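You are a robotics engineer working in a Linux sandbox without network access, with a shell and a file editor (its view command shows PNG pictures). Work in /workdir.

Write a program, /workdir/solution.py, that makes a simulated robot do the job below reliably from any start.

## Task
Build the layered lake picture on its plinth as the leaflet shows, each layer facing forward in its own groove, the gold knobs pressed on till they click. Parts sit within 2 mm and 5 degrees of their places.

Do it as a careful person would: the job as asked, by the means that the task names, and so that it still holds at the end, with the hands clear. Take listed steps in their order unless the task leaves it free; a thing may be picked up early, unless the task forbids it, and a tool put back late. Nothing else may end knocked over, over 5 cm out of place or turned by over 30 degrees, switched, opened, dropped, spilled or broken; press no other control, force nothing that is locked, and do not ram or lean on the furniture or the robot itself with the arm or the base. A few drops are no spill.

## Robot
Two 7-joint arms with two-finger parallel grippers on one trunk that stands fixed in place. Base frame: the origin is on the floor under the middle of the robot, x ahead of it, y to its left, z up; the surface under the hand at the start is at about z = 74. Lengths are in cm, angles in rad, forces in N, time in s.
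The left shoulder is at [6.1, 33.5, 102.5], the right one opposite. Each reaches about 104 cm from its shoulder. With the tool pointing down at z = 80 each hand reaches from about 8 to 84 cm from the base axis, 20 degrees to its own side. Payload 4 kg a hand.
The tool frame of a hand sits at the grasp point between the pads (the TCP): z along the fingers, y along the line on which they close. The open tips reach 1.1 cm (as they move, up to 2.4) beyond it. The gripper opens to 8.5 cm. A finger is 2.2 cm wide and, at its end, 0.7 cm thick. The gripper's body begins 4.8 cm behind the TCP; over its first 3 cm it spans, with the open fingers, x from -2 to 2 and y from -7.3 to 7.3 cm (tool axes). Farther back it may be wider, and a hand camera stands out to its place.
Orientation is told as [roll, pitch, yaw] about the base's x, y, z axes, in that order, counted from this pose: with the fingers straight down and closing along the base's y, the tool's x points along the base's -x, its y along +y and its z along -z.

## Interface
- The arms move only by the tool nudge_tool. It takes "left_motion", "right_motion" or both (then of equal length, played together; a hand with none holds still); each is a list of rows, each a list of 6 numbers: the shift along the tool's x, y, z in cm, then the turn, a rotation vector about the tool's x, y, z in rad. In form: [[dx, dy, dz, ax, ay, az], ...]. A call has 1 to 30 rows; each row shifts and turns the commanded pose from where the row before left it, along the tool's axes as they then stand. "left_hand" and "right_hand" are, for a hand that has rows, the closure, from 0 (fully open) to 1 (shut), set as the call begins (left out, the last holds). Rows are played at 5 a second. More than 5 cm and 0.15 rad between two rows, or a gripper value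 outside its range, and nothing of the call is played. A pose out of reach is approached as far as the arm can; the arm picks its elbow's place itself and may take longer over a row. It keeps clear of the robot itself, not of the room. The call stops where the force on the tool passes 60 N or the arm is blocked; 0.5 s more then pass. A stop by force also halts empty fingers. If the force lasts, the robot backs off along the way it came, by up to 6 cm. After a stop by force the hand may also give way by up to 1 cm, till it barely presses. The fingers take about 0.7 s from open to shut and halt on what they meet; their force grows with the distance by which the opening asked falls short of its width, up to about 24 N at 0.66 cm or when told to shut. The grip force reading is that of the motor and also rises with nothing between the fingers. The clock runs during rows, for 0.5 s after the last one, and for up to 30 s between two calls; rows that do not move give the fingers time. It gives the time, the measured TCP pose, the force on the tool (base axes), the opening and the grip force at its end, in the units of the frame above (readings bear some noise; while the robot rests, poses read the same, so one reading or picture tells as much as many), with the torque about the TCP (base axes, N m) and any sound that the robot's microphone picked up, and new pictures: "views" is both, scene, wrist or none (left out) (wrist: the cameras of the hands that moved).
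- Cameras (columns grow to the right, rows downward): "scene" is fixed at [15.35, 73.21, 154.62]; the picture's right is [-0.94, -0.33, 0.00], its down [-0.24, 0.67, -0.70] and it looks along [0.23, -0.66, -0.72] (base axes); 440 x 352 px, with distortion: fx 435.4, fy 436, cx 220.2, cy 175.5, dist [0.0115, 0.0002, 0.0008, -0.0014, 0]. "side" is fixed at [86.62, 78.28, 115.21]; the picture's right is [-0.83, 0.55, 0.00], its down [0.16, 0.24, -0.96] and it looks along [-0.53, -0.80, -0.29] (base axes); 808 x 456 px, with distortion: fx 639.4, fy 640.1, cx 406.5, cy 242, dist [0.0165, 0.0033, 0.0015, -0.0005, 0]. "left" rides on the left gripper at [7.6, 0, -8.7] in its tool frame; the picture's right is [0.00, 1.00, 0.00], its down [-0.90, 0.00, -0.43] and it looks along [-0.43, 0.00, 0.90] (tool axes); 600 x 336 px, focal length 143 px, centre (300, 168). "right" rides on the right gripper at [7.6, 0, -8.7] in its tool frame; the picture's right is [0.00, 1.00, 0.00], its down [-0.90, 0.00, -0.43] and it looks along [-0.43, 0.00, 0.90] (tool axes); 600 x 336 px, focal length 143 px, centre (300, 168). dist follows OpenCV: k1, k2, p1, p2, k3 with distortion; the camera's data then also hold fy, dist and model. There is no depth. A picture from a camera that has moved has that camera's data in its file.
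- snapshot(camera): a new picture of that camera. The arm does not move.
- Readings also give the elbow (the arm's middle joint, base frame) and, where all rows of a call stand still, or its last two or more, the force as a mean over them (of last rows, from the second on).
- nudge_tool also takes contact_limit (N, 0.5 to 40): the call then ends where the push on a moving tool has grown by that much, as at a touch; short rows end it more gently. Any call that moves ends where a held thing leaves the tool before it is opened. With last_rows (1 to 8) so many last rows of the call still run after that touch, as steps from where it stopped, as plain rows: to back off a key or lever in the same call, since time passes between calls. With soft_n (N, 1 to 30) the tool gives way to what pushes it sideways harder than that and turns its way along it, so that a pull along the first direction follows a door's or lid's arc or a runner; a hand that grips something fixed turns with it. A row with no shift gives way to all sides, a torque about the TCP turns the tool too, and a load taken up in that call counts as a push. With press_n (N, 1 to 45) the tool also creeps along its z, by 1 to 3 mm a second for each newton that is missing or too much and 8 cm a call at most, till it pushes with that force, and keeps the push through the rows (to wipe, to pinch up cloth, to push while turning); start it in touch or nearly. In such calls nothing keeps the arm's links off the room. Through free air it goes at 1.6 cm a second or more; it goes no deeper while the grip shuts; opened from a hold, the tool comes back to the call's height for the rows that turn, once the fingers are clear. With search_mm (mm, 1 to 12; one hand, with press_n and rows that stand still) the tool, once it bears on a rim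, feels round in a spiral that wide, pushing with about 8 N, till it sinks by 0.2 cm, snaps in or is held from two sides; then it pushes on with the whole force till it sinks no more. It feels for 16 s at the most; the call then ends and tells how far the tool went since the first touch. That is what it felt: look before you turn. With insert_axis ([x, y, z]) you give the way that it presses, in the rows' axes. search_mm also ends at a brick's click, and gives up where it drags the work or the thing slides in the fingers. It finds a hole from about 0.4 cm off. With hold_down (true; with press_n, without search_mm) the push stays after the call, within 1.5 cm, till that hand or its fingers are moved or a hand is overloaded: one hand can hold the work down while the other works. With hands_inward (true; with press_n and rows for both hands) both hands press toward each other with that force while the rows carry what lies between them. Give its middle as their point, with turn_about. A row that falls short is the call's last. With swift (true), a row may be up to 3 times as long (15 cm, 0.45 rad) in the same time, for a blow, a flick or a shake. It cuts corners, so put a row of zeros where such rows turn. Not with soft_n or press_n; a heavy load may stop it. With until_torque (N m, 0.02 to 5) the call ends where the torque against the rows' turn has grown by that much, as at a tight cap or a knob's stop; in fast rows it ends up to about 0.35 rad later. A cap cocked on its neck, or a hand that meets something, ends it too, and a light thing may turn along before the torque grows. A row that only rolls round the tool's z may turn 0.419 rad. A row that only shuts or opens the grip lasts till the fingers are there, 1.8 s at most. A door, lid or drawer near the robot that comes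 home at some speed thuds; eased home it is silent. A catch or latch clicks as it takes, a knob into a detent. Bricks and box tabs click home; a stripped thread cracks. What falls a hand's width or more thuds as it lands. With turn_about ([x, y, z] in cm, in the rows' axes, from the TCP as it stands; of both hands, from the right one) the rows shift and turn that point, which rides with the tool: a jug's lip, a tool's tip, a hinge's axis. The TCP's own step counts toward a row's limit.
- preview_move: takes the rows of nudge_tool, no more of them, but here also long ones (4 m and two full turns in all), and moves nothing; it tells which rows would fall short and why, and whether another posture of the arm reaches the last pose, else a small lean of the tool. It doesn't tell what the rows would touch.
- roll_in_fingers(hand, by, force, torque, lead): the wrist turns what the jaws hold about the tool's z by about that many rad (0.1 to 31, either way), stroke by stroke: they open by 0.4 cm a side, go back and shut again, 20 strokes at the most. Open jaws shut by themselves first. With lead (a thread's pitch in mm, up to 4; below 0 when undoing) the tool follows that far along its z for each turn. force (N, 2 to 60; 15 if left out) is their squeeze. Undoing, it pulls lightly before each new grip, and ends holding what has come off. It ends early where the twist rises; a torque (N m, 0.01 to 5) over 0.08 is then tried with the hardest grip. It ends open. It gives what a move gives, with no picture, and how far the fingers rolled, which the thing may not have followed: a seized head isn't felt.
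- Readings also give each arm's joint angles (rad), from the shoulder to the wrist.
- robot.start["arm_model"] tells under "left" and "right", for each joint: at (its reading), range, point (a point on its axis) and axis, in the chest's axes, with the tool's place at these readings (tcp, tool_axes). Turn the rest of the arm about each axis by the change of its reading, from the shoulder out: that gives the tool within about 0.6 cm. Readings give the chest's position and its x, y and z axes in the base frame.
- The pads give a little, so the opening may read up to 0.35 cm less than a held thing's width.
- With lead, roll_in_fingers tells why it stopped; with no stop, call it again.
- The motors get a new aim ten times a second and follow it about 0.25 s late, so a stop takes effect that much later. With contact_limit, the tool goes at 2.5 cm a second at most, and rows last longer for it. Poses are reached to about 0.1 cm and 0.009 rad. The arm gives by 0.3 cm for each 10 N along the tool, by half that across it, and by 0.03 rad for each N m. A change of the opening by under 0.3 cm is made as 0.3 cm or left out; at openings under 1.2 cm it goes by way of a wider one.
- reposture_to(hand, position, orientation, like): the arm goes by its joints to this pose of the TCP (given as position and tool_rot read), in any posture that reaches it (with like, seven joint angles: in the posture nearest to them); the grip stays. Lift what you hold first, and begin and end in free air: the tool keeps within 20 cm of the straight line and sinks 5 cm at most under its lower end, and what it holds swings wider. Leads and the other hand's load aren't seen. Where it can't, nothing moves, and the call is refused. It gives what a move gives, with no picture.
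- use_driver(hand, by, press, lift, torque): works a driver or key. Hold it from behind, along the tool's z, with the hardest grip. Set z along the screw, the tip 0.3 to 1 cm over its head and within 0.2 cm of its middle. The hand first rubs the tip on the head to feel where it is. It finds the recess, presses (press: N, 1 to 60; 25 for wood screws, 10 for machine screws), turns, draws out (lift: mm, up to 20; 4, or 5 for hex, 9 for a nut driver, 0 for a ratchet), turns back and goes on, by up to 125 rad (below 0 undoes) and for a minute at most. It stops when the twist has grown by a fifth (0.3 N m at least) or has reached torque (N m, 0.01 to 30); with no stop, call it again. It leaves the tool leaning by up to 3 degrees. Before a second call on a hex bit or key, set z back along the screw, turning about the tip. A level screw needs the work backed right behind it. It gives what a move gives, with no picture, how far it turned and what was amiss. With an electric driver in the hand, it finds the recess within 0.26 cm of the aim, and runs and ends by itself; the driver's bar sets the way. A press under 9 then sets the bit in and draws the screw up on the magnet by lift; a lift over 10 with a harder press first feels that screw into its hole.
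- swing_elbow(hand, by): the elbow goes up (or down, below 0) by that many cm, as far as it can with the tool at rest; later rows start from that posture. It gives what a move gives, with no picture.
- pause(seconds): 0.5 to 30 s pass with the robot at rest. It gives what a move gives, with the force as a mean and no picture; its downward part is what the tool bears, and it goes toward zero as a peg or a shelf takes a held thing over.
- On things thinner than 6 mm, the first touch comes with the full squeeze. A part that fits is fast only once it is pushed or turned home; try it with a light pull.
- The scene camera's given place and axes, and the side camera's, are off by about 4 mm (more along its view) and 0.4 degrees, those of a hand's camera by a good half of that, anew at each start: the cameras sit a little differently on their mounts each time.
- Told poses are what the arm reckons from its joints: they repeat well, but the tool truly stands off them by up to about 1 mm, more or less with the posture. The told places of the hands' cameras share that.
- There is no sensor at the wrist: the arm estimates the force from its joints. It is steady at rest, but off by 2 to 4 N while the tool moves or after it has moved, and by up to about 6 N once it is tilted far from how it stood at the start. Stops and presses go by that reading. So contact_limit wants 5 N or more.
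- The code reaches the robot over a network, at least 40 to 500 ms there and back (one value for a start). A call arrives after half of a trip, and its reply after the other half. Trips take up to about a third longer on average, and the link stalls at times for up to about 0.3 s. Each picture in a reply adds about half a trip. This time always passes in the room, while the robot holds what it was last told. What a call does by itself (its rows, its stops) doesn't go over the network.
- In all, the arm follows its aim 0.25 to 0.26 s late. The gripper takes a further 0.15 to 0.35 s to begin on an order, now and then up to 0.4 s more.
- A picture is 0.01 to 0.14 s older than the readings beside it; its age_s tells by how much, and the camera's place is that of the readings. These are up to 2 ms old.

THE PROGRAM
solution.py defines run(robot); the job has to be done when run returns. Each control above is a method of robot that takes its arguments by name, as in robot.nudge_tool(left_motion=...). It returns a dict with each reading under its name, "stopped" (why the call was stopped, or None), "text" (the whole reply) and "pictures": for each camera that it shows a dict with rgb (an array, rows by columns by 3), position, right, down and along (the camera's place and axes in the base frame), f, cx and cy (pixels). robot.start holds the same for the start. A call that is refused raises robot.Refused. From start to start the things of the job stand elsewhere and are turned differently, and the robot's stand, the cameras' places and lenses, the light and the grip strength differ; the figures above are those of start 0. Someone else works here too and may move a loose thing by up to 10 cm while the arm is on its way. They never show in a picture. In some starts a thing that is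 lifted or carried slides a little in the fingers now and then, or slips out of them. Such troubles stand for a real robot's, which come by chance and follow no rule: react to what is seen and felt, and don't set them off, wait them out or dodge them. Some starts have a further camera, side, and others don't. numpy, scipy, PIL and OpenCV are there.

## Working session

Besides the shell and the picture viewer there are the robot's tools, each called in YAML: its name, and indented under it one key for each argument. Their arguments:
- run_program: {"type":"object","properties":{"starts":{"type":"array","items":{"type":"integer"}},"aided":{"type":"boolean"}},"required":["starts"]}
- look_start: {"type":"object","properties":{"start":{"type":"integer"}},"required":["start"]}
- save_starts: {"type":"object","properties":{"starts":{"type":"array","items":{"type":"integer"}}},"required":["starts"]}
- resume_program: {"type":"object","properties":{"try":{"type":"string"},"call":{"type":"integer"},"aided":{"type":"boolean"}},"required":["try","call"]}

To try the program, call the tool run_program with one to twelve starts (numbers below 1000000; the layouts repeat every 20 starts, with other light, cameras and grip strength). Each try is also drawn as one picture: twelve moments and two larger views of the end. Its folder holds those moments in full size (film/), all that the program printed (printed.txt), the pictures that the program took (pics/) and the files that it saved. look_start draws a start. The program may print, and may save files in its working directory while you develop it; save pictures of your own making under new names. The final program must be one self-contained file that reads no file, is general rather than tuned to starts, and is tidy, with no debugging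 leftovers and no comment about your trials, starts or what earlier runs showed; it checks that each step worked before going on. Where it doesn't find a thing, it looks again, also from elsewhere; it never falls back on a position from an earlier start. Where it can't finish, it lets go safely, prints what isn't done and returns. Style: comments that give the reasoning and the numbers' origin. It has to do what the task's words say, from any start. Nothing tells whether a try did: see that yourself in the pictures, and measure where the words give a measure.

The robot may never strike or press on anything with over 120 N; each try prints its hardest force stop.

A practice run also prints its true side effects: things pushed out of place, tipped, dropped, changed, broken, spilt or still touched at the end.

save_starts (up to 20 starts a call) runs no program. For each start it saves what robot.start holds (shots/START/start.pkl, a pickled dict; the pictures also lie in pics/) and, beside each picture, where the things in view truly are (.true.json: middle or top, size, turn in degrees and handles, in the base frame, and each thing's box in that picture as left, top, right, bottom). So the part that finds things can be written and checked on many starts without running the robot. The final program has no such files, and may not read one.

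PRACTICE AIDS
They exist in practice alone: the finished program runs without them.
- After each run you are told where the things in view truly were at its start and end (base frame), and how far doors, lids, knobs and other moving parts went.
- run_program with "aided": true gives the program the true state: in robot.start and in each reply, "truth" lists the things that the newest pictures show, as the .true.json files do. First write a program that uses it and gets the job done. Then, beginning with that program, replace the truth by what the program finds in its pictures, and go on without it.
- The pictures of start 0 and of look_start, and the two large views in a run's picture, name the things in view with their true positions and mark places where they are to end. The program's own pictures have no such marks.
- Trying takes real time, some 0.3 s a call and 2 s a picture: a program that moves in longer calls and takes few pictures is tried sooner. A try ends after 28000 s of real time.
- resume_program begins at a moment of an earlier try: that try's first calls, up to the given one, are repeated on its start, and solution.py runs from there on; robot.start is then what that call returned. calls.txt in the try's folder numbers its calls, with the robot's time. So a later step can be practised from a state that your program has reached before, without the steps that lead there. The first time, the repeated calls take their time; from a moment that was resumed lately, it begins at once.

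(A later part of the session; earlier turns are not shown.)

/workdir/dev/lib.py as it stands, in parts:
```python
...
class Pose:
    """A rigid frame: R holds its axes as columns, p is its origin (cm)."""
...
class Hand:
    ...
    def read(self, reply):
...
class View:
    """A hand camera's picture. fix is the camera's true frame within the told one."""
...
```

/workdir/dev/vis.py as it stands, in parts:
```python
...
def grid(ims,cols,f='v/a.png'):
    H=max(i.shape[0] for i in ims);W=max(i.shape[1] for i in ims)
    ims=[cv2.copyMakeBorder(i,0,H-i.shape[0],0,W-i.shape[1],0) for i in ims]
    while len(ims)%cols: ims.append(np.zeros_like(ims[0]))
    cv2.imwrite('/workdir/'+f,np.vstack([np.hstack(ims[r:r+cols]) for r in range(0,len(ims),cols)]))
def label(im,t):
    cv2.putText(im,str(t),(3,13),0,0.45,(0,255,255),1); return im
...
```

View /workdir/v/a.png

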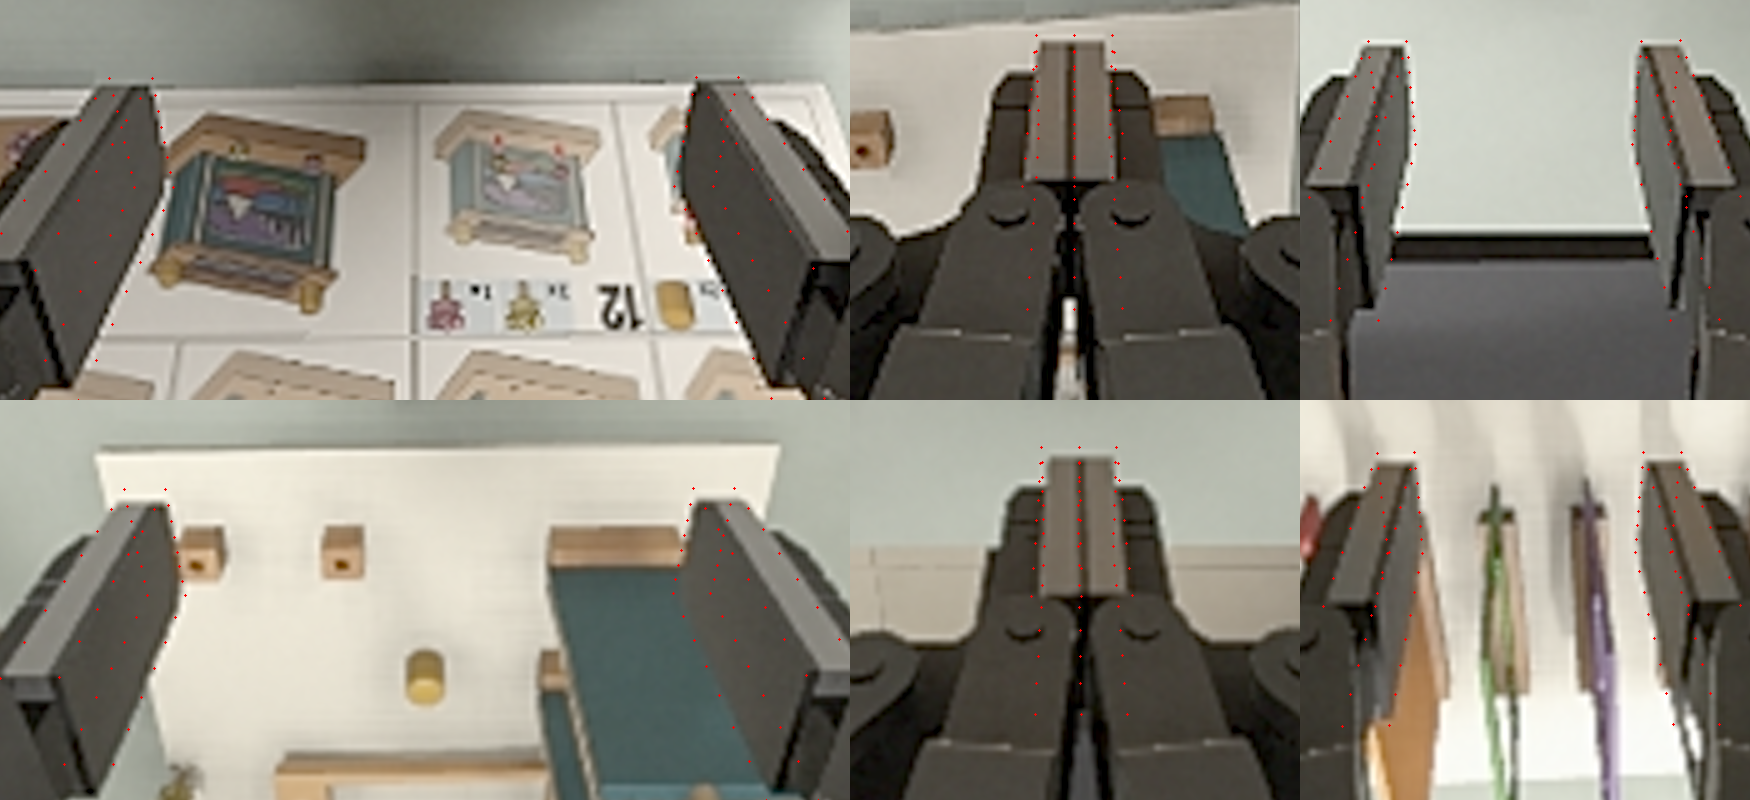

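```bash
cd /workdir; ls; ls src dev runs; cat dev/mk.sh; cat src/a_head.py src/b_arm.py
```

```text
dev
pics
runs
shots
solution.py
src
start0
v
dev:
base.py
e1.py
e2.py
e3.py
kin.py
lib.py
mk.sh
mont.py
rect.py
t1.py
t2.py
t3.py
t4.py
t5.py
t6.py
t7.py
t8.py
vis.py

runs:
002_start0
003_start0
004_start0
005_start0
006_start13
006_start18
006_start2
006_start6

src:
a_head.py
b_arm.py
c_view.py
d_models.py
cd /workdir; cat src/[a-y]_*.py > dev/lib.py
import time

import cv2
import numpy as np
from scipy import ndimage
from scipy.spatial.transform import Rotation

UP = np.array([0.0, 0.0, 1.0])
HAND_DOWN = np.diag([-1.0, 1.0, -1.0])      # tool axes at roll = pitch = yaw = 0


class Trouble(Exception):
    """A step did not work; the caller tries again or gives up."""


class Lost(Trouble):
    """The carried part is no longer in the fingers."""


def unit(v):
    v = np.asarray(v, float)
    return v / np.linalg.norm(v)


def turn(vector):
    return cv2.Rodrigues(np.asarray(vector, float))[0]


def turn_of(matrix):
    return Rotation.from_matrix(matrix).as_rotvec()


def about_z(angle):
    return turn([0.0, 0.0, angle])


def wrap(angle):
    return (angle + np.pi) % (2 * np.pi) - np.pi


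class Pose:
    """A rigid frame: R holds its axes as columns, p is its origin (cm)."""

    def __init__(self, p=(0, 0, 0), R=None):
        self.p = np.array(p, float)
        self.R = np.eye(3) if R is None else np.array(R, float)

    def __mul__(self, other):
        return Pose(self.p + self.R @ other.p, self.R @ other.R)

    def __call__(self, points):
        return np.asarray(points, float) @ self.R.T + self.p

    @property
    def inv(self):
        return Pose(-self.R.T @ self.p, self.R.T)

    @property
    def yaw(self):
        return np.arctan2(self.R[1, 0], self.R[0, 0])

    def shifted(self, by):
        return Pose(self.p + by, self.R)

    def raised(self, by):
        return Pose(self.p + by * UP, self.R)

    def at_height(self, z):
        return Pose([self.p[0], self.p[1], z], self.R)

    def moved(self, step):
        """Shifted and turned along its own axes by a 6-vector."""
        return self * Pose(step[:3], turn(step[3:]))


def flat(x, y, z, yaw):
    return Pose([x, y, z], about_z(yaw))


def hand_down(p, yaw, lean=0.0):
    """Fingers down. The camera lies toward yaw + 180 degrees; a lean lowers it."""
    return Pose(p, about_z(yaw) @ HAND_DOWN @ turn([0, -lean, 0]))


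# ---------------------------------------------------------------- arms

class Chain:
    """Kinematics of one arm, from the model given with the start."""

    def __init__(self, start, side):
        model = start["arm_model"][side]
        chest = Pose(start["chest position"], np.array(start["chest axes"]).T)
        self.q0 = np.array(model["at"])
        self.limits = np.array(model["range"])
        self.points = chest(model["point"])
        self.axes = np.array([unit(chest.R @ a) for a in model["axis"]])
        axes = Rotation.from_matrix(np.array(model["tool_axes"]).T).as_matrix()
        self.tool = chest * Pose(model["tcp"], axes)
        self.wrist = np.linalg.norm(self.tool.p - self.points[5])

    def forward(self, q):
        R, t, points, axes = np.eye(3), np.zeros(3), [], []
        for point, axis, angle in zip(self.points, self.axes, q - self.q0):
            points.append(R @ point + t)
            axes.append(R @ axis)
            step = turn(axis * angle)
            t = t + R @ (point - step @ point)
            R = R @ step
        return Pose(t, R) * self.tool, np.array(points), np.array(axes)

    def solve(self, pose, q):
        """Newton steps from q; the third joint (the elbow's swing) stays as it is."""
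        q = np.array(q, float)
        for _ in range(30):
            now, points, axes = self.forward(q)
            error = np.r_[(pose.p - now.p) / 30, cv2.Rodrigues(pose.R @ now.R.T)[0].ravel()]
            if np.linalg.norm(error) < 5e-4:
                return q
            J = np.vstack([np.cross(axes, now.p - points).T / 30, axes.T])
            J[:, 2] = 0
            step = np.linalg.solve(J.T @ J + 1e-4 * np.eye(7), J.T @ error)
            q += step * min(1.0, 0.6 / np.abs(step).max())
        return None

    def room(self, q):
        """Least distance of a joint from its stop (rad)."""
        return np.minimum(q - self.limits[:, 0], self.limits[:, 1] - q).min()

    def posture(self, pose, swings=(0.0, 0.3, -0.3, 0.6, -0.6), margin=0.15):
        """An elbow-up posture that reaches the pose with room at all stops, or None."""
        wrist = pose.p - self.wrist * pose.R[:, 2] - self.points[0]
        heading = np.arctan2(wrist[1], wrist[0])
        roll = (heading - pose.yaw) * self.axes[0][2]
        for swing in swings:
            q = self.solve(pose, [heading * self.axes[0][2], 0.6, swing, 1.5, 0, 1.1, -roll])
            if q is not None and self.room(wrap(q)) > margin and q[5] > 0.15 and abs(q[4]) < 2.0:
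                return wrap(q)
        return None


class Hand:
    """One arm with its gripper and camera."""

    def __init__(self, robot, side):
        self.robot, self.side = robot, side
        self.chain = Chain(robot.start, side)
        self.closure = 0.0
        self.read(robot.start)
        self.aim = self.pose          # the commanded pose, from which rows count

    def read(self, reply):
        side = self.side
        self.reply = reply
        R = Rotation.from_euler("xyz", reply[side + "_tool_rot"]).as_matrix() @ HAND_DOWN
        self.pose = Pose(reply[side + "_position"], R)
        self.q = np.array(reply[side + "_joint angles"])
        self.force = np.array(reply[side + "_force"])
        self.width = reply[side + "_gripper_width"]

    def play(self, poses, opening=None, **options):
        """Send the poses as rows. Returns why the call stopped, or None."""
        if opening is not None:
            self.closure = float(np.clip(1 - opening / 8.5, 0, 1))
        for first in range(0, len(poses), 30):
            rows, last = [], self.aim
            for pose in poses[first:first + 30]:
                step = last.inv * pose
                rows.append([float(v) for v in np.r_[step.p, turn_of(step.R)]])
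                last = pose
            call = {self.side + "_motion": rows, **options}
            if opening is not None and first == 0:
                call[self.side + "_hand"] = self.closure
            self.read(self.robot.nudge_tool(**call))
            self.aim = last
            if self.reply["stopped"]:
                self.aim = self.pose
                return self.reply["stopped"]
        return None

    def line(self, goal, step=4.0, start=None):
        """Poses on the straight way to the goal, at most step cm and 0.14 rad apart."""
        start = start or self.aim
        swing = turn_of(start.R.T @ goal.R)
        n = int(max(1, np.ceil(np.linalg.norm(goal.p - start.p) / step - 1e-6),
                    np.ceil(np.linalg.norm(swing) / 0.14)))
        return [Pose(start.p + (goal.p - start.p) * k / n, start.R @ turn(swing * k / n))
                for k in range(1, n + 1)]

    def check(self, stopped):
        if stopped and "left the tool" in stopped:
            raise Lost("the part slipped out of the %s hand" % self.side)
        if stopped:
            raise Trouble("the %s hand %s" % (self.side, stopped))
        off = self.aim.inv * self.pose
        if np.linalg.norm(off.p) > 0.5 or np.linalg.norm(turn_of(off.R)) > 0.03:
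            self.aim = self.pose
            raise Trouble("the %s hand fell short of its aim" % self.side)

    def move(self, *legs, opening=None, **options):
        """Straight moves through free air; a leg is a pose or (pose, cm per row)."""
        poses = []
        for leg in legs:
            goal, step = leg if isinstance(leg, tuple) else (leg, 4.0)
            poses += self.line(goal, step, poses[-1] if poses else None)
        self.check(self.play(poses, opening, **options))

    def travel(self, goal, height=None, opening=None):
        """Up to the height, across, and down to the goal.

        The tool turns the way its joints would, so the last joint never winds into its stop.
        """
        height = max(height or 0, goal.p[2], self.aim.p[2]) if height else None
        first = self.aim.at_height(height) if height else self.aim
        over = goal.at_height(height) if height else goal
        q_goal = self.chain.posture(goal)
        q_first = self.chain.solve(first, self.q)
        q_over = None if q_goal is None else self.chain.solve(over, q_goal)
        if q_over is None or q_first is None:
            raise Trouble("out of the %s hand's reach" % self.side)
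        poses = self.line(first) if np.linalg.norm(first.p - self.aim.p) > 0.01 else []
        if abs(q_over[2] - q_first[2]) > 0.2:
            if poses or opening is not None:
                self.check(self.play(poses or [self.aim], opening))
            self.reposture(over, q_over)
            poses, opening = [], None
        else:
            shape = [self.chain.forward(q_first + (q_over - q_first) * k / 8)[0].R for k in range(9)]
            shape[0], shape[-1] = first.R, over.R
            swings = [turn_of(a.T @ b) for a, b in zip(shape, shape[1:])]
            n = int(max(1, np.ceil(np.linalg.norm(over.p - first.p) / 4.5),
                        np.ceil(8 * max(map(np.linalg.norm, swings)) / 0.145)))
            for k in range(1, n + 1):
                i = min(7, int(8 * k / n))
                poses.append(Pose(first.p + (over.p - first.p) * k / n,
                                  shape[i] @ turn(swings[i] * (8 * k / n - i))))
        if np.linalg.norm(goal.p - over.p) > 0.01:
            poses += self.line(goal, 4.0, over)
        if poses:
            self.check(self.play(poses, opening))

    def reposture(self, goal, q):
        angles = Rotation.from_matrix(goal.R @ HAND_DOWN).as_euler("xyz")
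        try:
            self.read(self.robot.reposture_to(hand=self.side, position=goal.p.tolist(),
                                              orientation=angles.tolist(), like=q.tolist()))
        except self.robot.Refused as why:
            raise Trouble("the %s arm found no way: %s" % (self.side, why))
        self.aim = self.pose if self.reply["stopped"] else goal
        self.check(self.reply["stopped"])

    def grip(self, opening):
        """Drive the fingers to this opening (cm) and wait for them."""
        self.play([self.aim], opening)
        return self.width
```

```bash
cd /workdir; cat src/c_view.py src/d_models.py; cat dev/vis.py dev/e3.py dev/t7.py dev/t8.py
```

```text
# ---------------------------------------------------------------- pictures

# The hand camera's nominal place on the tool (from the robot's description).
MOUNT = Pose([7.56, 0.0, -8.73], np.array([[0, 1, 0], [-0.9025, 0, -0.4307], [-0.4307, 0, 0.9025]]).T)


def finger_reach(opening):
    """How far the tips stand beyond the TCP; they move on an arc as they shut."""
    return 2.4 - 1.3 * (max(opening, 0.0) / 8.5) ** 2.6


class Box:
    """A box given by its frame and its lower and upper corner in that frame."""

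    def __init__(self, pose, low, high):
        self.pose, self.low, self.high = pose, np.array(low, float), np.array(high, float)

    def hides(self, eye, points, grow=0.0):
        """Whether the box, grown all round, lies between the eye and each point."""
        back = self.pose.inv
        a = back(eye)
        ray = back(points) - a
        ray[np.abs(ray) < 1e-9] = 1e-9
        t0, t1 = (self.low - grow - a) / ray, (self.high + grow - a) / ray
        enter, leave = np.minimum(t0, t1).max(1), np.maximum(t0, t1).min(1)
        return (enter < leave) & (enter < 1) & (leave > 0)

    def distance(self, points):
        local = self.pose.inv(points)
        return np.linalg.norm(np.maximum(0, np.maximum(self.low - local, local - self.high)), axis=1)


class View:
    """A hand camera's picture. fix is the camera's true frame within the told one."""

    def __init__(self, picture, fix, opening):
        axes = np.array([picture["right"], picture["down"], picture["along"]], float).T
        self.told = Pose(picture["position"], Rotation.from_matrix(axes).as_matrix())
        self.camera = self.told * fix
        self.tool = self.told * MOUNT.inv
        self.opening = opening
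        self.f = float(picture["f"])
        self.centre = np.array([picture["cx"] - 0.5, picture["cy"] - 0.5])   # as array indices
        self.rgb = np.asarray(picture["rgb"], np.float32)
        if picture.get("dist") is not None:
            (cx, cy), fy = self.centre, picture.get("fy", self.f)
            self.rgb = cv2.undistort(self.rgb, np.array([[self.f, 0, cx], [0, fy, cy], [0, 0, 1]]),
                                     np.array(picture["dist"], float), None,
                                     np.array([[self.f, 0, cx], [0, self.f, cy], [0, 0, 1]]))

    def pixels(self, points, camera=None):
        local = (camera or self.camera).inv(points)
        return self.f * local[..., :2] / np.maximum(local[..., 2:], 0.1) + self.centre

    def rays(self, pixels):
        plane = (np.asarray(pixels, float) - self.centre) / self.f
        return np.concatenate([plane, np.ones_like(plane[..., :1])], -1) @ self.camera.R.T

    def on_level(self, pixels, z):
        rays = self.rays(pixels)
        return self.camera.p + rays * (z - self.camera.p[2]) / rays[..., 2:]

    def sample(self, pixels, image=None):
        pixels = np.asarray(pixels, np.float32)
        grid = pixels.reshape(pixels.shape[0], -1, 2)
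        image = self.rgb if image is None else image
        out = cv2.remap(image, grid, None, cv2.INTER_LINEAR, borderMode=cv2.BORDER_REPLICATE)
        return out.reshape(pixels.shape[:-1] + image.shape[2:])

    def inside(self, pixels, margin=3):
        height, width = self.rgb.shape[:2]
        return (pixels > margin).all(-1) & (pixels < [width - 1 - margin, height - 1 - margin]).all(-1)

    def shows(self, points, boxes=(), grow=0.25):
        """Whether points are in the picture, and hidden neither by the gripper nor by boxes."""
        half, tip = self.opening / 2, finger_reach(self.opening)
        gripper = [Box(self.tool, [-1.1, half, -3], [1.1, half + 1.3, tip]),
                   Box(self.tool, [-1.1, -half - 1.3, -3], [1.1, -half, tip]),
                   Box(self.tool, [-2, -7.3, -12], [2, 7.3, tip - 3.7])]
        seen = self.inside(self.pixels(points))
        for box in [*gripper, *boxes]:
            seen &= ~box.hides(self.camera.p, points, grow)
        return seen


def woodness(rgb):
    """Red over green, which shade hardly changes: wood 0.16, board 0.02, table -0.03."""
    return (rgb[..., 0] - rgb[..., 1]) / (rgb[..., 0] + rgb[..., 1] + 12)


def lightness(rgb):
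    return np.log(rgb.sum(-1) + 20)


class Edges:
    """Points on a part's edges, each with the edge's direction and the way out of the part.

    cue maps colours to a number that falls by at least drop from inside to outside.
    """

    def __init__(self, points, along, out, cue, drop):
        self.points = np.asarray(points, float).reshape(-1, 3)
        self.along = np.broadcast_to(along, self.points.shape)
        self.out = np.broadcast_to(out, self.points.shape)
        self.cue, self.drop = cue, drop


def segment(a, b, out, cue, drop, spacing=0.35):
    a, b = np.array(a, float), np.array(b, float)
    n = max(2, int(round(np.linalg.norm(b - a) / spacing)) + 1)
    return Edges(np.linspace(a, b, n), unit(b - a), np.array(out, float), cue, drop)


def circle(centre, radius, cue, drop, n=16):
    """A level circle; a negative radius makes it a hole."""
    angle = np.arange(n) * 2 * np.pi / n
    out = np.c_[np.cos(angle), np.sin(angle), np.zeros(n)]
    return Edges(np.array(centre) + abs(radius) * out, np.cross(UP, out), np.sign(radius) * out, cue, drop)


def measure(view, pose, edges, reach, boxes=(), screened=True):
    """Find the edges near where the pose puts them.

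    Returns the model points found, their picture normals, how far along these they lie,
    and how many were looked for.
    """
    world = pose(edges.points)
    at = view.pixels(world)
    keep = view.shows(world, boxes) if screened else view.inside(at)
    if not keep.any():
        return np.zeros((0, 3)), np.zeros((0, 2)), np.zeros(0), 0
    world, at = world[keep], at[keep]
    along = view.pixels(world + 0.01 * edges.along[keep] @ pose.R.T) - at
    along /= np.linalg.norm(along, axis=1, keepdims=True) + 1e-12
    normal = along[:, ::-1] * [1, -1]
    outward = view.pixels(world + 0.01 * edges.out[keep] @ pose.R.T) - at
    normal *= np.sign((normal * outward).sum(1, keepdims=True))
    steps = np.arange(-reach - 2.5, reach + 2.51, 0.5)
    line = at[:, None] + steps[:, None] * normal[:, None]
    profile = sum(view.sample(line + k * along[:, None]) for k in (-0.7, 0, 0.7)) / 3
    cue = edges.cue(profile)
    fall = cue[:, 3:-7] + cue[:, 2:-8] - cue[:, 7:-3] - cue[:, 8:-2]
    best = np.argmax(fall * (1 - 0.3 * (steps[5:-5] / reach) ** 2), 1)
    rows = np.arange(len(best))
    good = fall[rows, best] / 2 > edges.drop
    # Below a pixel: where the colour is half way between the two sides' colours.
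    window = profile[rows[:, None], best[:, None] + np.arange(1, 10)]
    inner, outer = window[:, :2].mean(1), window[:, -2:].mean(1)
    change = outer - inner
    mix = ((window - inner[:, None]) * change[:, None]).sum(2) / ((change ** 2).sum(1)[:, None] + 1)
    centre = steps[best + 5]
    offset = centre + 1.75 - 0.5 * mix[:, 1:-1].sum(1)
    good &= np.abs(offset - centre) < 1.3
    return edges.points[keep][good], normal[good], ((at * normal).sum(1) + offset)[good], int(keep.sum())


class Fit:
    """Moves a model's numbers x till its edges lie on those in the pictures.

    place(x) gives a (camera, part) pose for each view; edges(view, part) gives the edges to seek.
    spread is how far each number is expected to be from its first guess.
    """

    def __init__(self, views, place, edges, guess, spread, reaches=(6, 3, 1.5), boxes=(), screened=True):
        guess, spread = np.array(guess, float), np.array(spread, float)
        x = guess.copy()
        for reach in reaches:
            found, self.sought = [], 0
            for view, (camera, part) in zip(views, place(x)):
                seen_as = view.camera * camera.inv * part
                parts = [measure(view, seen_as, e, reach, boxes, screened) for e in edges(view, seen_as)]
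                found.append([np.concatenate([p[i] for p in parts]) for i in range(3)])
                self.sought += sum(p[3] for p in parts)

            def misses(x):
                return np.concatenate([(view.pixels(part(points), camera) * normal).sum(1) - target
                                       for view, (camera, part), (points, normal, target)
                                       in zip(views, place(x), found)])

            miss = misses(x)
            J = np.stack([(misses(x + d) - miss) * 1e3 for d in np.diag(spread) * 1e-3], 1)
            step = np.zeros(len(x))
            # Outliers lose their say step by step; 0.5 px is an edge point's worth.
            for scale in reach * np.array([1.0, 0.6, 0.4, 0.3, 0.3]):
                weight = 1 / (1 + ((miss + J @ step) / scale) ** 2) ** 2 / 0.5 ** 2
                normal_matrix = J.T @ (J * weight[:, None]) + np.eye(len(x))
                step = -np.linalg.solve(normal_matrix, J.T @ (weight * miss) + (x - guess) / spread)
            x = x + step * spread
        self.x, self.miss, self.found = x, misses(x), found
        self.error = np.sqrt(np.diag(np.linalg.inv(normal_matrix))) * spread
        self.count = int((np.abs(self.miss) < 0.8).sum())
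        self.share = self.count / max(self.sought, 1)


# ---------------------------------------------------------------- the kit

PLINTH = (9.0, 5.4, 2.4)        # half length, half depth, height; its frame lies in its top
SLOT = (6.95, 1.4)
ROSE_HOLE = (4.0, -3.5)


def slab_edges(view, pose, half_x, half_y, height, corner=0.7):
    """The outline of a wooden slab: a top edge, or the foot of a wall that is in sight."""
    eye = pose.inv(view.camera.p)
    half, edges = (half_x, half_y), []
    for axis in (0, 1):
        for sign in (-1, 1):
            out, along = sign * np.eye(3)[axis], np.eye(3)[1 - axis] * (half[1 - axis] - corner)
            wall = (eye @ out - half[axis]) * height / (eye[2] + height) * view.f / eye[2]
            if not 0 < wall < 3:          # a wall under 3 px wide blurs into its top edge
                middle = out * half[axis] - UP * height * (wall > 0)
                edges.append(segment(middle - along, middle + along, out, woodness, 0.04))
    return edges


def plinth_edges(view, pose):
    return slab_edges(view, pose, *PLINTH)
exec(open('/workdir/dev/lib.py').read())
import pickle,glob,json,sys
np.set_printoptions(suppress=True,precision=2,linewidth=220)
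def truth(e,name): return [t for t in e['truth'] if t['name']==name]
def crop(v,c,hw,hh,s=6,gain=1.0,pts=(),gamma=1.0):
    x0,y0=int(c[0]-hw),int(c[1]-hh)
    M=np.array([[1/s,0,x0-.5+.5/s],[0,1/s,y0-.5+.5/s]])
    im=cv2.warpAffine(np.ascontiguousarray(v.rgb[:,:,::-1]),M,(2*hw*s,2*hh*s),flags=cv2.INTER_CUBIC|cv2.WARP_INVERSE_MAP)
    im=(np.clip(im*gain/255,0,1)**gamma*255).astype(np.uint8)
    for P,col in pts:
        for u in np.reshape(P,(-1,2)): cv2.circle(im,(int((u[0]-x0+.5)*s),int((u[1]-y0+.5)*s)),1,col,-1)
    return im
def grid(ims,cols,f='v/a.png'):
    H=max(i.shape[0] for i in ims);W=max(i.shape[1] for i in ims)
    ims=[cv2.copyMakeBorder(i,0,H-i.shape[0],0,W-i.shape[1],0) for i in ims]
    while len(ims)%cols: ims.append(np.zeros_like(ims[0]))
    cv2.imwrite('/workdir/'+f,np.vstack([np.hstack(ims[r:r+cols]) for r in range(0,len(ims),cols)]))
def label(im,t):
    cv2.putText(im,str(t),(3,13),0,0.45,(0,255,255),1); return im
def foundpts(F,i,v,part,cam=None):
    P,n,t=F.found[i]; at=v.pixels(part(P),cam); return [(at,(0,255,0)),(at+n*(t-(at*n).sum(1))[:,None],(0,0,255))]
import pickle
LOG=[]
def look(h,tag):
    r=h.robot.snapshot(camera=h.side)
    LOG.append(dict(tag=tag,side=h.side,pic=r['pictures'][h.side],p=h.pose.p,R=h.pose.R,ap=h.aim.p,aR=h.aim.R,w=h.width,q=h.q,truth=r.get('truth')))
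    print(tag,h.side,h.pose.p,(h.pose.p-h.aim.p).round(2),np.degrees(turn_of(h.pose.R@h.aim.R.T)).round(2),h.q,h.width,h.reply['time_s'])
def cam_at(x,y,z,yaw):
    P=hand_down([0,0,0],yaw); P.p=np.array([x,y,z])-P.R@[7.6,0,-8.7]; return P
def run(robot):
    np.set_printoptions(suppress=True,precision=2,linewidth=200)
    r=Hand(robot,'right'); l=Hand(robot,'left')
    T={t['name']:t for t in robot.start['truth']}
    pl=T['picture plinth']; x,y,_=pl['centre']
    lay=T['reeds layer']['centre']; sd=T['open top plate']['centre']
    try:
        l.travel(cam_at(lay[0],lay[1],105,-np.pi/2)); look(l,'rack')
        l.travel(hand_down([40,45,105],-np.pi/2))
        for k,(yaw,op) in enumerate(((0,None),(-90,0),(-180,4),(-240,8.5))):
            r.travel(cam_at(x,y,100,np.radians(yaw)),opening=op); look(r,'cal')
        r.travel(cam_at(sd[0]-5,sd[1]+14,100,np.radians(-180))); look(r,'small')
        r.travel(cam_at(sd[0]+4,sd[1]+14,100,np.radians(-90))); look(r,'small')
        r.travel(hand_down([35,-45,105],-np.pi/2))
        for k,(yaw,op) in enumerate(((-90,None),(-180,0),(-270,4),(-350,8.5))):
            l.travel(cam_at(x,y,100,np.radians(yaw)),opening=op); look(l,'cal')
    finally:
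        pickle.dump(LOG,open('log.pkl','wb'))
exec(open('dev/lib.py').read())
import pickle
np.set_printoptions(suppress=True,precision=2,linewidth=220)
def truth(e,name): return [t for t in e['truth'] if t['name']==name][0]
for s in (6,13,18,2):
    L=pickle.load(open(f'runs/006_start{s}/log.pkl','rb'))
    for side in ('right','left'):
        E=[e for e in L if e['tag']=='cal' and e['side']==side]
        t=truth(E[0],'picture plinth'); P=flat(*t['centre'][:2],76.4,np.radians(t['yaw']))
        V=[View(e['pic'],Pose(),e['w']) for e in E]
        rel=[]
        for v in V:
            F=Fit([v],lambda x:[(v.camera,P.moved(x))],plinth_edges,np.zeros(6),[1,1,1,.1,.1,.1])
            rel.append(v.camera.inv*P.moved(F.x))
            #print(F.x[:3],np.degrees(F.x[3:]),F.error[:3],F.count,F.sought,F.miss.std())
        for mode in ('cam','tcp','aim'):
            told=[v.told if mode=='cam' else Pose(e['p'],e['R'])*MOUNT if mode=='tcp' else Pose(e['ap'],e['aR'])*MOUNT for v,e in zip(V,E)]
            F=Fit(V,lambda x:[(c.moved(x[:6]),P.moved(np.r_[x[6:9],0,0,x[9]])) for c in told],plinth_edges,np.zeros(10),[.3,.3,.3,.005,.005,.005,1,1,.05,.1])
            fix=Pose().moved(F.x[:6]); Q=P.moved(np.r_[F.x[6:9],0,0,F.x[9]])
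            res=[]
            for v,c in zip(V,told):
                G=Fit([v],lambda x:[(c*fix,Q.moved(np.r_[x[:3],0,0,x[3]]))],plinth_edges,np.zeros(4),[1,1,1,.1]); res.append(np.r_[Q.R@G.x[:3],np.degrees(G.x[3])])
            print(s,side,mode,MOUNT.R@F.x[:3],np.degrees(F.x[3:6]),F.x[6:9],'%.2f'%np.degrees(F.x[9]),F.count,F.sought,'%.2f'%F.miss.std(),np.std(res,0).round(3))
exec(open('dev/vis.py').read())
ims=[]
for s,side in ((13,'right'),(18,'left')):
    L=pickle.load(open(f'runs/006_start{s}/log.pkl','rb'))
    E=[e for e in L if e['tag']=='cal' and e['side']==side]
    t=truth(E[0],'picture plinth')[0]; P=flat(*t['centre'][:2],76.4,np.radians(t['yaw']))
    V=[View(e['pic'],Pose(),e['w']) for e in E]
    F=Fit(V,lambda x:[(v.told.moved(x[:6]),P.moved(np.r_[x[6:9],0,0,x[9]])) for v in V],plinth_edges,np.zeros(10),[.3,.3,.3,.005,.005,.005,1,1,.05,.1])
    for v in V[:3]:
        v.camera=v.told.moved(F.x[:6]); w=v.opening/2; tip=finger_reach(v.opening); pts=[]
        for sg in (-1,1):
            for y in (w,w+.66):
                for a,b in (([1.1,tip],[1.1,tip-3.75]),([-1.1,tip],[-1.1,tip-3.75]),([1.1,tip],[-1.1,tip])):
                    pts.append(np.linspace([a[0],sg*y,a[1]],[b[0],sg*y,b[1]],8))
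        ims.append(crop(v,(300,212),85 if w>3 else 45,40,5,1.0,[(v.pixels(v.tool(np.vstack(pts))),(0,0,255))],0.6))
cv2.imwrite('v/a.png',np.vstack([np.hstack(ims[:3]),np.hstack(ims[3:])]))
```

View /workdir/start0/pics/000_side.png

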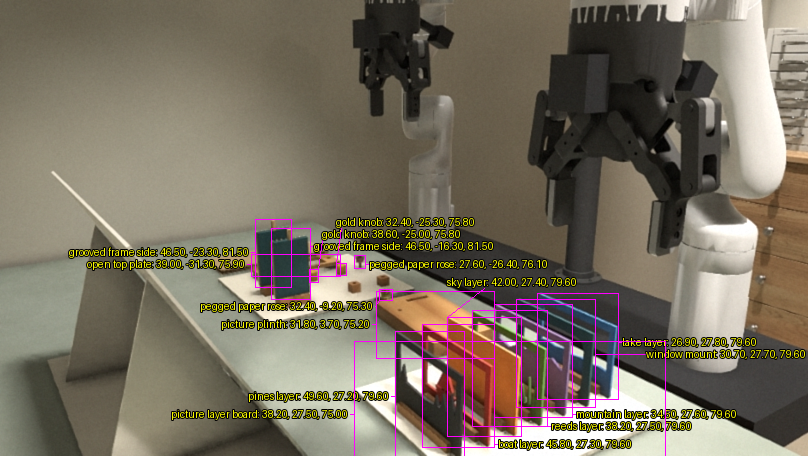

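```bash
cd /workdir; ls shots/0 shots/0/pics; python3 -c "
import json
for t in json.load(open('shots/6/pics/000_scene.true.json')) if isinstance(json.load(open('shots/6/pics/000_scene.true.json')),list) else json.load(open('shots/6/pics/000_scene.true.json'))['things']: print(t)
"; cat dev/mont.py dev/rect.py; cat dev/e2.py
```

```text
shots/0:
pics
start.pkl

shots/0/pics:
000_left.json
000_left.png
000_left.true.json
000_right.json
000_right.png
000_right.true.json
000_scene.json
000_scene.png
000_scene.true.json
000_side.json
000_side.png
000_side.true.json
{'name': 'picture plinth', 'centre': [55.6, 3.3, 75.2], 'size': [18.0, 10.8, 2.4], 'yaw': 14.0, 'tilt': 0, 'foot_top_z': [74.0, 76.4], 'box': [203, 187, 264, 257]}
{'name': 'grooved frame side', 'centre': [60.3, -16.6, 81.5], 'size': [1.4, 6.0, 13.0], 'yaw': -91.0, 'tilt': 0, 'foot_top_z': [75.0, 88.0], 'box': [151, 216, 164, 255]}
{'name': 'grooved frame side', 'centre': [60.1, -23.6, 81.5], 'size': [1.4, 6.0, 13.0], 'yaw': -91.0, 'tilt': 0, 'foot_top_z': [75.0, 88.0], 'box': [121, 219, 137, 258]}
{'name': 'window mount', 'centre': [44.2, 26.6, 79.6], 'size': [12.9, 0.3, 9.6], 'yaw': -93.0, 'tilt': 0, 'foot_top_z': [74.8, 84.4], 'box': [281, 156, 331, 180]}
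{'name': 'reeds layer', 'centre': [51.8, 26.3, 79.6], 'size': [12.9, 0.3, 9.6], 'yaw': -93.0, 'tilt': 0, 'foot_top_z': [74.8, 84.4], 'box': [286, 178, 340, 201]}
{'name': 'boat layer', 'centre': [59.4, 25.9, 79.6], 'size': [12.9, 0.3, 9.6], 'yaw': -93.0, 'tilt': 0, 'foot_top_z': [74.8, 84.4], 'box': [292, 203, 348, 225]}
{'name': 'lake layer', 'centre': [40.4, 26.8, 79.6], 'size': [12.9, 0.3, 9.6], 'yaw': -93.0, 'tilt': 0, 'foot_top_z': [74.8, 84.4], 'box': [279, 146, 328, 169]}
{'name': 'pines layer', 'centre': [63.2, 25.7, 79.6], 'size': [12.9, 0.3, 9.6], 'yaw': -93.0, 'tilt': 0, 'foot_top_z': [74.8, 84.4], 'box': [295, 216, 353, 238]}
{'name': 'mountain layer', 'centre': [48.0, 26.4, 79.6], 'size': [12.9, 0.3, 9.6], 'yaw': -93.0, 'tilt': 0, 'foot_top_z': [74.8, 84.4], 'box': [284, 167, 335, 190]}
{'name': 'sky layer', 'centre': [55.6, 26.1, 79.6], 'size': [12.9, 0.3, 9.6], 'yaw': -93.0, 'tilt': 0, 'foot_top_z': [74.8, 84.4], 'box': [290, 190, 344, 213]}
{'name': 'open top plate', 'centre': [52.4, -31.4, 75.9], 'size': [16.4, 5.6, 0.7], 'yaw': -1.0, 'tilt': 0, 'foot_top_z': [75.6, 76.3], 'box': [91, 198, 118, 255]}
{'name': 'pegged paper rose', 'centre': [49.5, -9.8, 74.8], 'size': [2.4, 2.4, 2.6], 'yaw': 55.0, 'tilt': 62, 'foot_top_z': [72.9, 76.7], 'box': [180, 204, 189, 211]}
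{'name': 'pegged paper rose', 'centre': [39.1, -25.8, 76.1], 'size': [2.4, 2.4, 2.6], 'yaw': 37.0, 'tilt': 0, 'foot_top_z': [74.8, 77.4], 'box': [122, 177, 130, 185]}
{'name': 'gold knob', 'centre': [56.9, -9.7, 74.9], 'size': [1.9, 1.9, 2.0], 'yaw': 174.0, 'tilt': 90, 'foot_top_z': [73.6, 76.2], 'box': [182, 227, 190, 235]}
{'name': 'gold knob', 'centre': [44.3, -9.8, 74.9], 'size': [1.9, 1.9, 2.0], 'yaw': -2.0, 'tilt': 90, 'foot_top_z': [73.8, 76.0], 'box': [178, 188, 186, 196]}
{'name': 'picture frame board', 'centre': [52.6, -23.6, 75.2], 'size': [25.0, 28.0, 2.4], 'yaw': -91.0, 'tilt': 0, 'foot_top_z': [74.0, 76.4], 'box': [84, 178, 183, 280]}
import sys,cv2,numpy as np
# usage: mont.py out scale cols rot [crop x0,y0,x1,y1|-] files...
out,sc,cols,rot,crop=sys.argv[1],float(sys.argv[2]),int(sys.argv[3]),int(sys.argv[4]),sys.argv[5]
ims=[]
for f in sys.argv[6:]:
    a=cv2.imread(f)
    if crop!='-':
        x0,y0,x1,y1=map(int,crop.split(','));a=a[y0:y1,x0:x1]
    if rot:a=cv2.rotate(a,cv2.ROTATE_180)
    a=cv2.resize(a,None,fx=sc,fy=sc,interpolation=cv2.INTER_CUBIC if sc>=1 else cv2.INTER_AREA)
    cv2.putText(a,f.split('/')[-1][:-4],(4,14),0,0.5,(0,255,255),1)
    ims.append(a)
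H=max(i.shape[0] for i in ims);W=max(i.shape[1] for i in ims)
ims=[cv2.copyMakeBorder(i,0,H-i.shape[0],0,W-i.shape[1],0) for i in ims]
while len(ims)%cols: ims.append(np.zeros_like(ims[0]))
cv2.imwrite(out,np.vstack([np.hstack(ims[r:r+cols]) for r in range(0,len(ims),cols)]))
exec(open('/workdir/dev/base.py').read())
import json
np.set_printoptions(suppress=True,precision=3,linewidth=200)
def loadpic(f):
    d=json.load(open(f+'.json')); d={k:(np.array(v) if isinstance(v,list) else v) for k,v in d.items()}
    d['rgb']=cv2.imread(f+'.png')[:,:,::-1].copy(); return d
def proj(p,X):
    C=np.array([p['right'],p['down'],p['along']]); a=(X-p['position'])@C.T
    x=a[...,0]/a[...,2]; y=a[...,1]/a[...,2]
    if 'dist' in p:
        k1,k2,p1,p2,k3=p['dist']; r2=x*x+y*y; s=1+k1*r2+k2*r2*r2
        x,y=x*s+2*p1*x*y+p2*(r2+2*x*x),y*s+p1*(r2+2*y*y)+2*p2*x*y
    return np.stack([p['f']*x+p['cx']-.5,p.get('fy',p['f'])*y+p['cy']-.5],-1)
def rect(p,o,ex,ey,xr,yr,s=80,gain=1):
    xs=np.arange(xr[0],xr[1],1/s); ys=np.arange(yr[1],yr[0],-1/s)
    X=np.array(o)+xs[None,:,None]*np.array(ex)+ys[:,None,None]*np.array(ey)
    uv=proj(p,X).astype(np.float32)
    im=cv2.remap(p['rgb'][:,:,::-1].copy(),uv[...,0],uv[...,1],cv2.INTER_CUBIC)
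    im=np.clip(im*float(gain),0,255).astype(np.uint8)
    for x in range(int(np.ceil(xr[0])),int(xr[1])+1):
        for y in range(int(np.ceil(yr[0])),int(yr[1])+1):
            c=(int((x-xr[0])*s),int((yr[1]-y)*s)); cv2.circle(im,c,3 if x==0 or y==0 else 1,(255,255,0),-1)
    return im
def run(robot):
    np.set_printoptions(suppress=True,precision=3,linewidth=200)
    a=Arm(robot,'right'); l=Arm(robot,'left')
    a.travel([25,-55,105],down(-90))
    S=np.array([86.62,78.28,115.21]); d=np.array([-0.5304,-0.7976,-0.2873]); ri=np.array([-.8327,.5538,0]); dn=np.array([.1591,.2392,-.9578])
    def present(tag,dist,back,rolls,bottom=0):
        z=(-ri+dn)/2**.5; z/=np.linalg.norm(z)
        x=d-z*(d@z); x/=np.linalg.norm(x); R=np.c_[x,np.cross(z,x),z]
        for r in rolls:
            Rr=R@Rot.from_rotvec([0,0,np.radians(r)]).as_matrix()
            if l.travel(S+d*dist-z*back,Rr): l.look(tag,'side')
        if bottom:
            Rr=R@Rot.from_rotvec([0,-np.radians(bottom),0]).as_matrix()
            if l.travel(S+d*dist-Rr[:,2]*back,Rr): l.look(tag,'side')
    l.grip(0.6)
    # side
    l.travel([46.5,-16.3,95],down(0)); l.go([46.5,-16.3,91]); l.look('presid'); l.go([46.5,-16.3,86.3],step=1); l.show()
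    l.grip(1.0); l.show('side'); l.look('side0')
    l.go([46.5,-16.3,89],step=0.5); l.show(); l.go([46.5,-16.3,100]); l.look('side1'); l.travel([46,10,108],down(0))
    present('side',22,4.5,(0,90,-90),60)
    l.travel([46,10,108],down(0))
    l.travel([46.5,-16.3,100],down(0)); l.go([46.5,-16.3,89]); l.look('side2'); l.go([46.5,-16.3,86.3],step=0.5,contact_limit=6); l.show('back'); l.grip(0.6)
    l.go([46.5,-16.3,95]); 
    # knob
    l.travel([38.6,-25.0,95],down(0)); l.go([38.6,-25.0,82]); l.look('preknob'); l.go([38.6,-25.0,78],step=1); l.grip(1.0); l.show('knob'); l.look('knob0')
    l.go([38.6,-25.0,95]); l.look('knob1'); l.travel([46,10,108],down(0))
    present('knob',13,2,(0,),75)
    l.travel([46,10,108],down(0))
    l.travel([38.6,-25.0,95],down(0)); l.go([38.6,-25.0,79]);l.go([38.6,-25.0,78],step=0.5,contact_limit=6); l.grip(0.6)
    l.go([38.6,-25.0,95])
    # rose
    l.travel([32.4,-9.2,88],down(0)); l.go([32.4,-9.2,82]); l.look('prerose'); l.go([32.4,-9.2,77.7],step=1); l.grip(1.0); l.show('rose'); l.look('rose0')
    l.go([32.4,-9.2,95]); l.look('rose1'); l.travel([46,10,108],down(0))
    present('rose',13,2,(0,),75)
    l.travel([46,10,108],down(0))
    l.travel([32.4,-9.2,88],down(0)); l.go([32.4,-9.2,79]);l.go([32.4,-9.2,77.7],step=0.5,contact_limit=6); l.grip(0.6)
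    l.go([32.4,-9.2,88])
    # small steps
    l.travel([35,3.7,84],down(0))
    for st in (0,0.03,0.03,0.03,0.03,-0.03,-0.03,-0.03,-0.03):
        r=robot.nudge_tool(left_motion=[[st,0,0,0,0,0]]); l.upd(r); l.show(st); l.look('step')
    l.go([35,3.7,95])
    # layer
    l.travel([42,27.4,92],down(-2+90)); l.go([42,27.4,89],hand=0.75); l.look('prelayer'); l.go([42,27.4,85.7],step=1); l.grip(1.0); l.show('layer'); l.look('layer0')
    l.go([42,27.4,89],step=0.5); l.go([42,27.4,100]); l.look('layer1')
    present('layer',28,6,(90,-90,0))
```

```bash
cd /workdir; cat > dev/t9.py <<'E'
exec(open('dev/vis.py').read())
ims=[]
for s in (6,18):
    L=pickle.load(open(f'runs/006_start{s}/log.pkl','rb'))
    for i in (0,1,5):
        v=View(L[i]['pic'],Pose(),L[i]['w'])
        ims.append(label(np.ascontiguousarray(v.rgb[:,:,::-1]).astype(np.uint8),f'{s} {L[i]["tag"]}'))
ims=[ims[i] for i in (0,3,1,4,2,5)]
grid(ims,2)
E
python3 dev/t9.py
```

```text
(no output)
```

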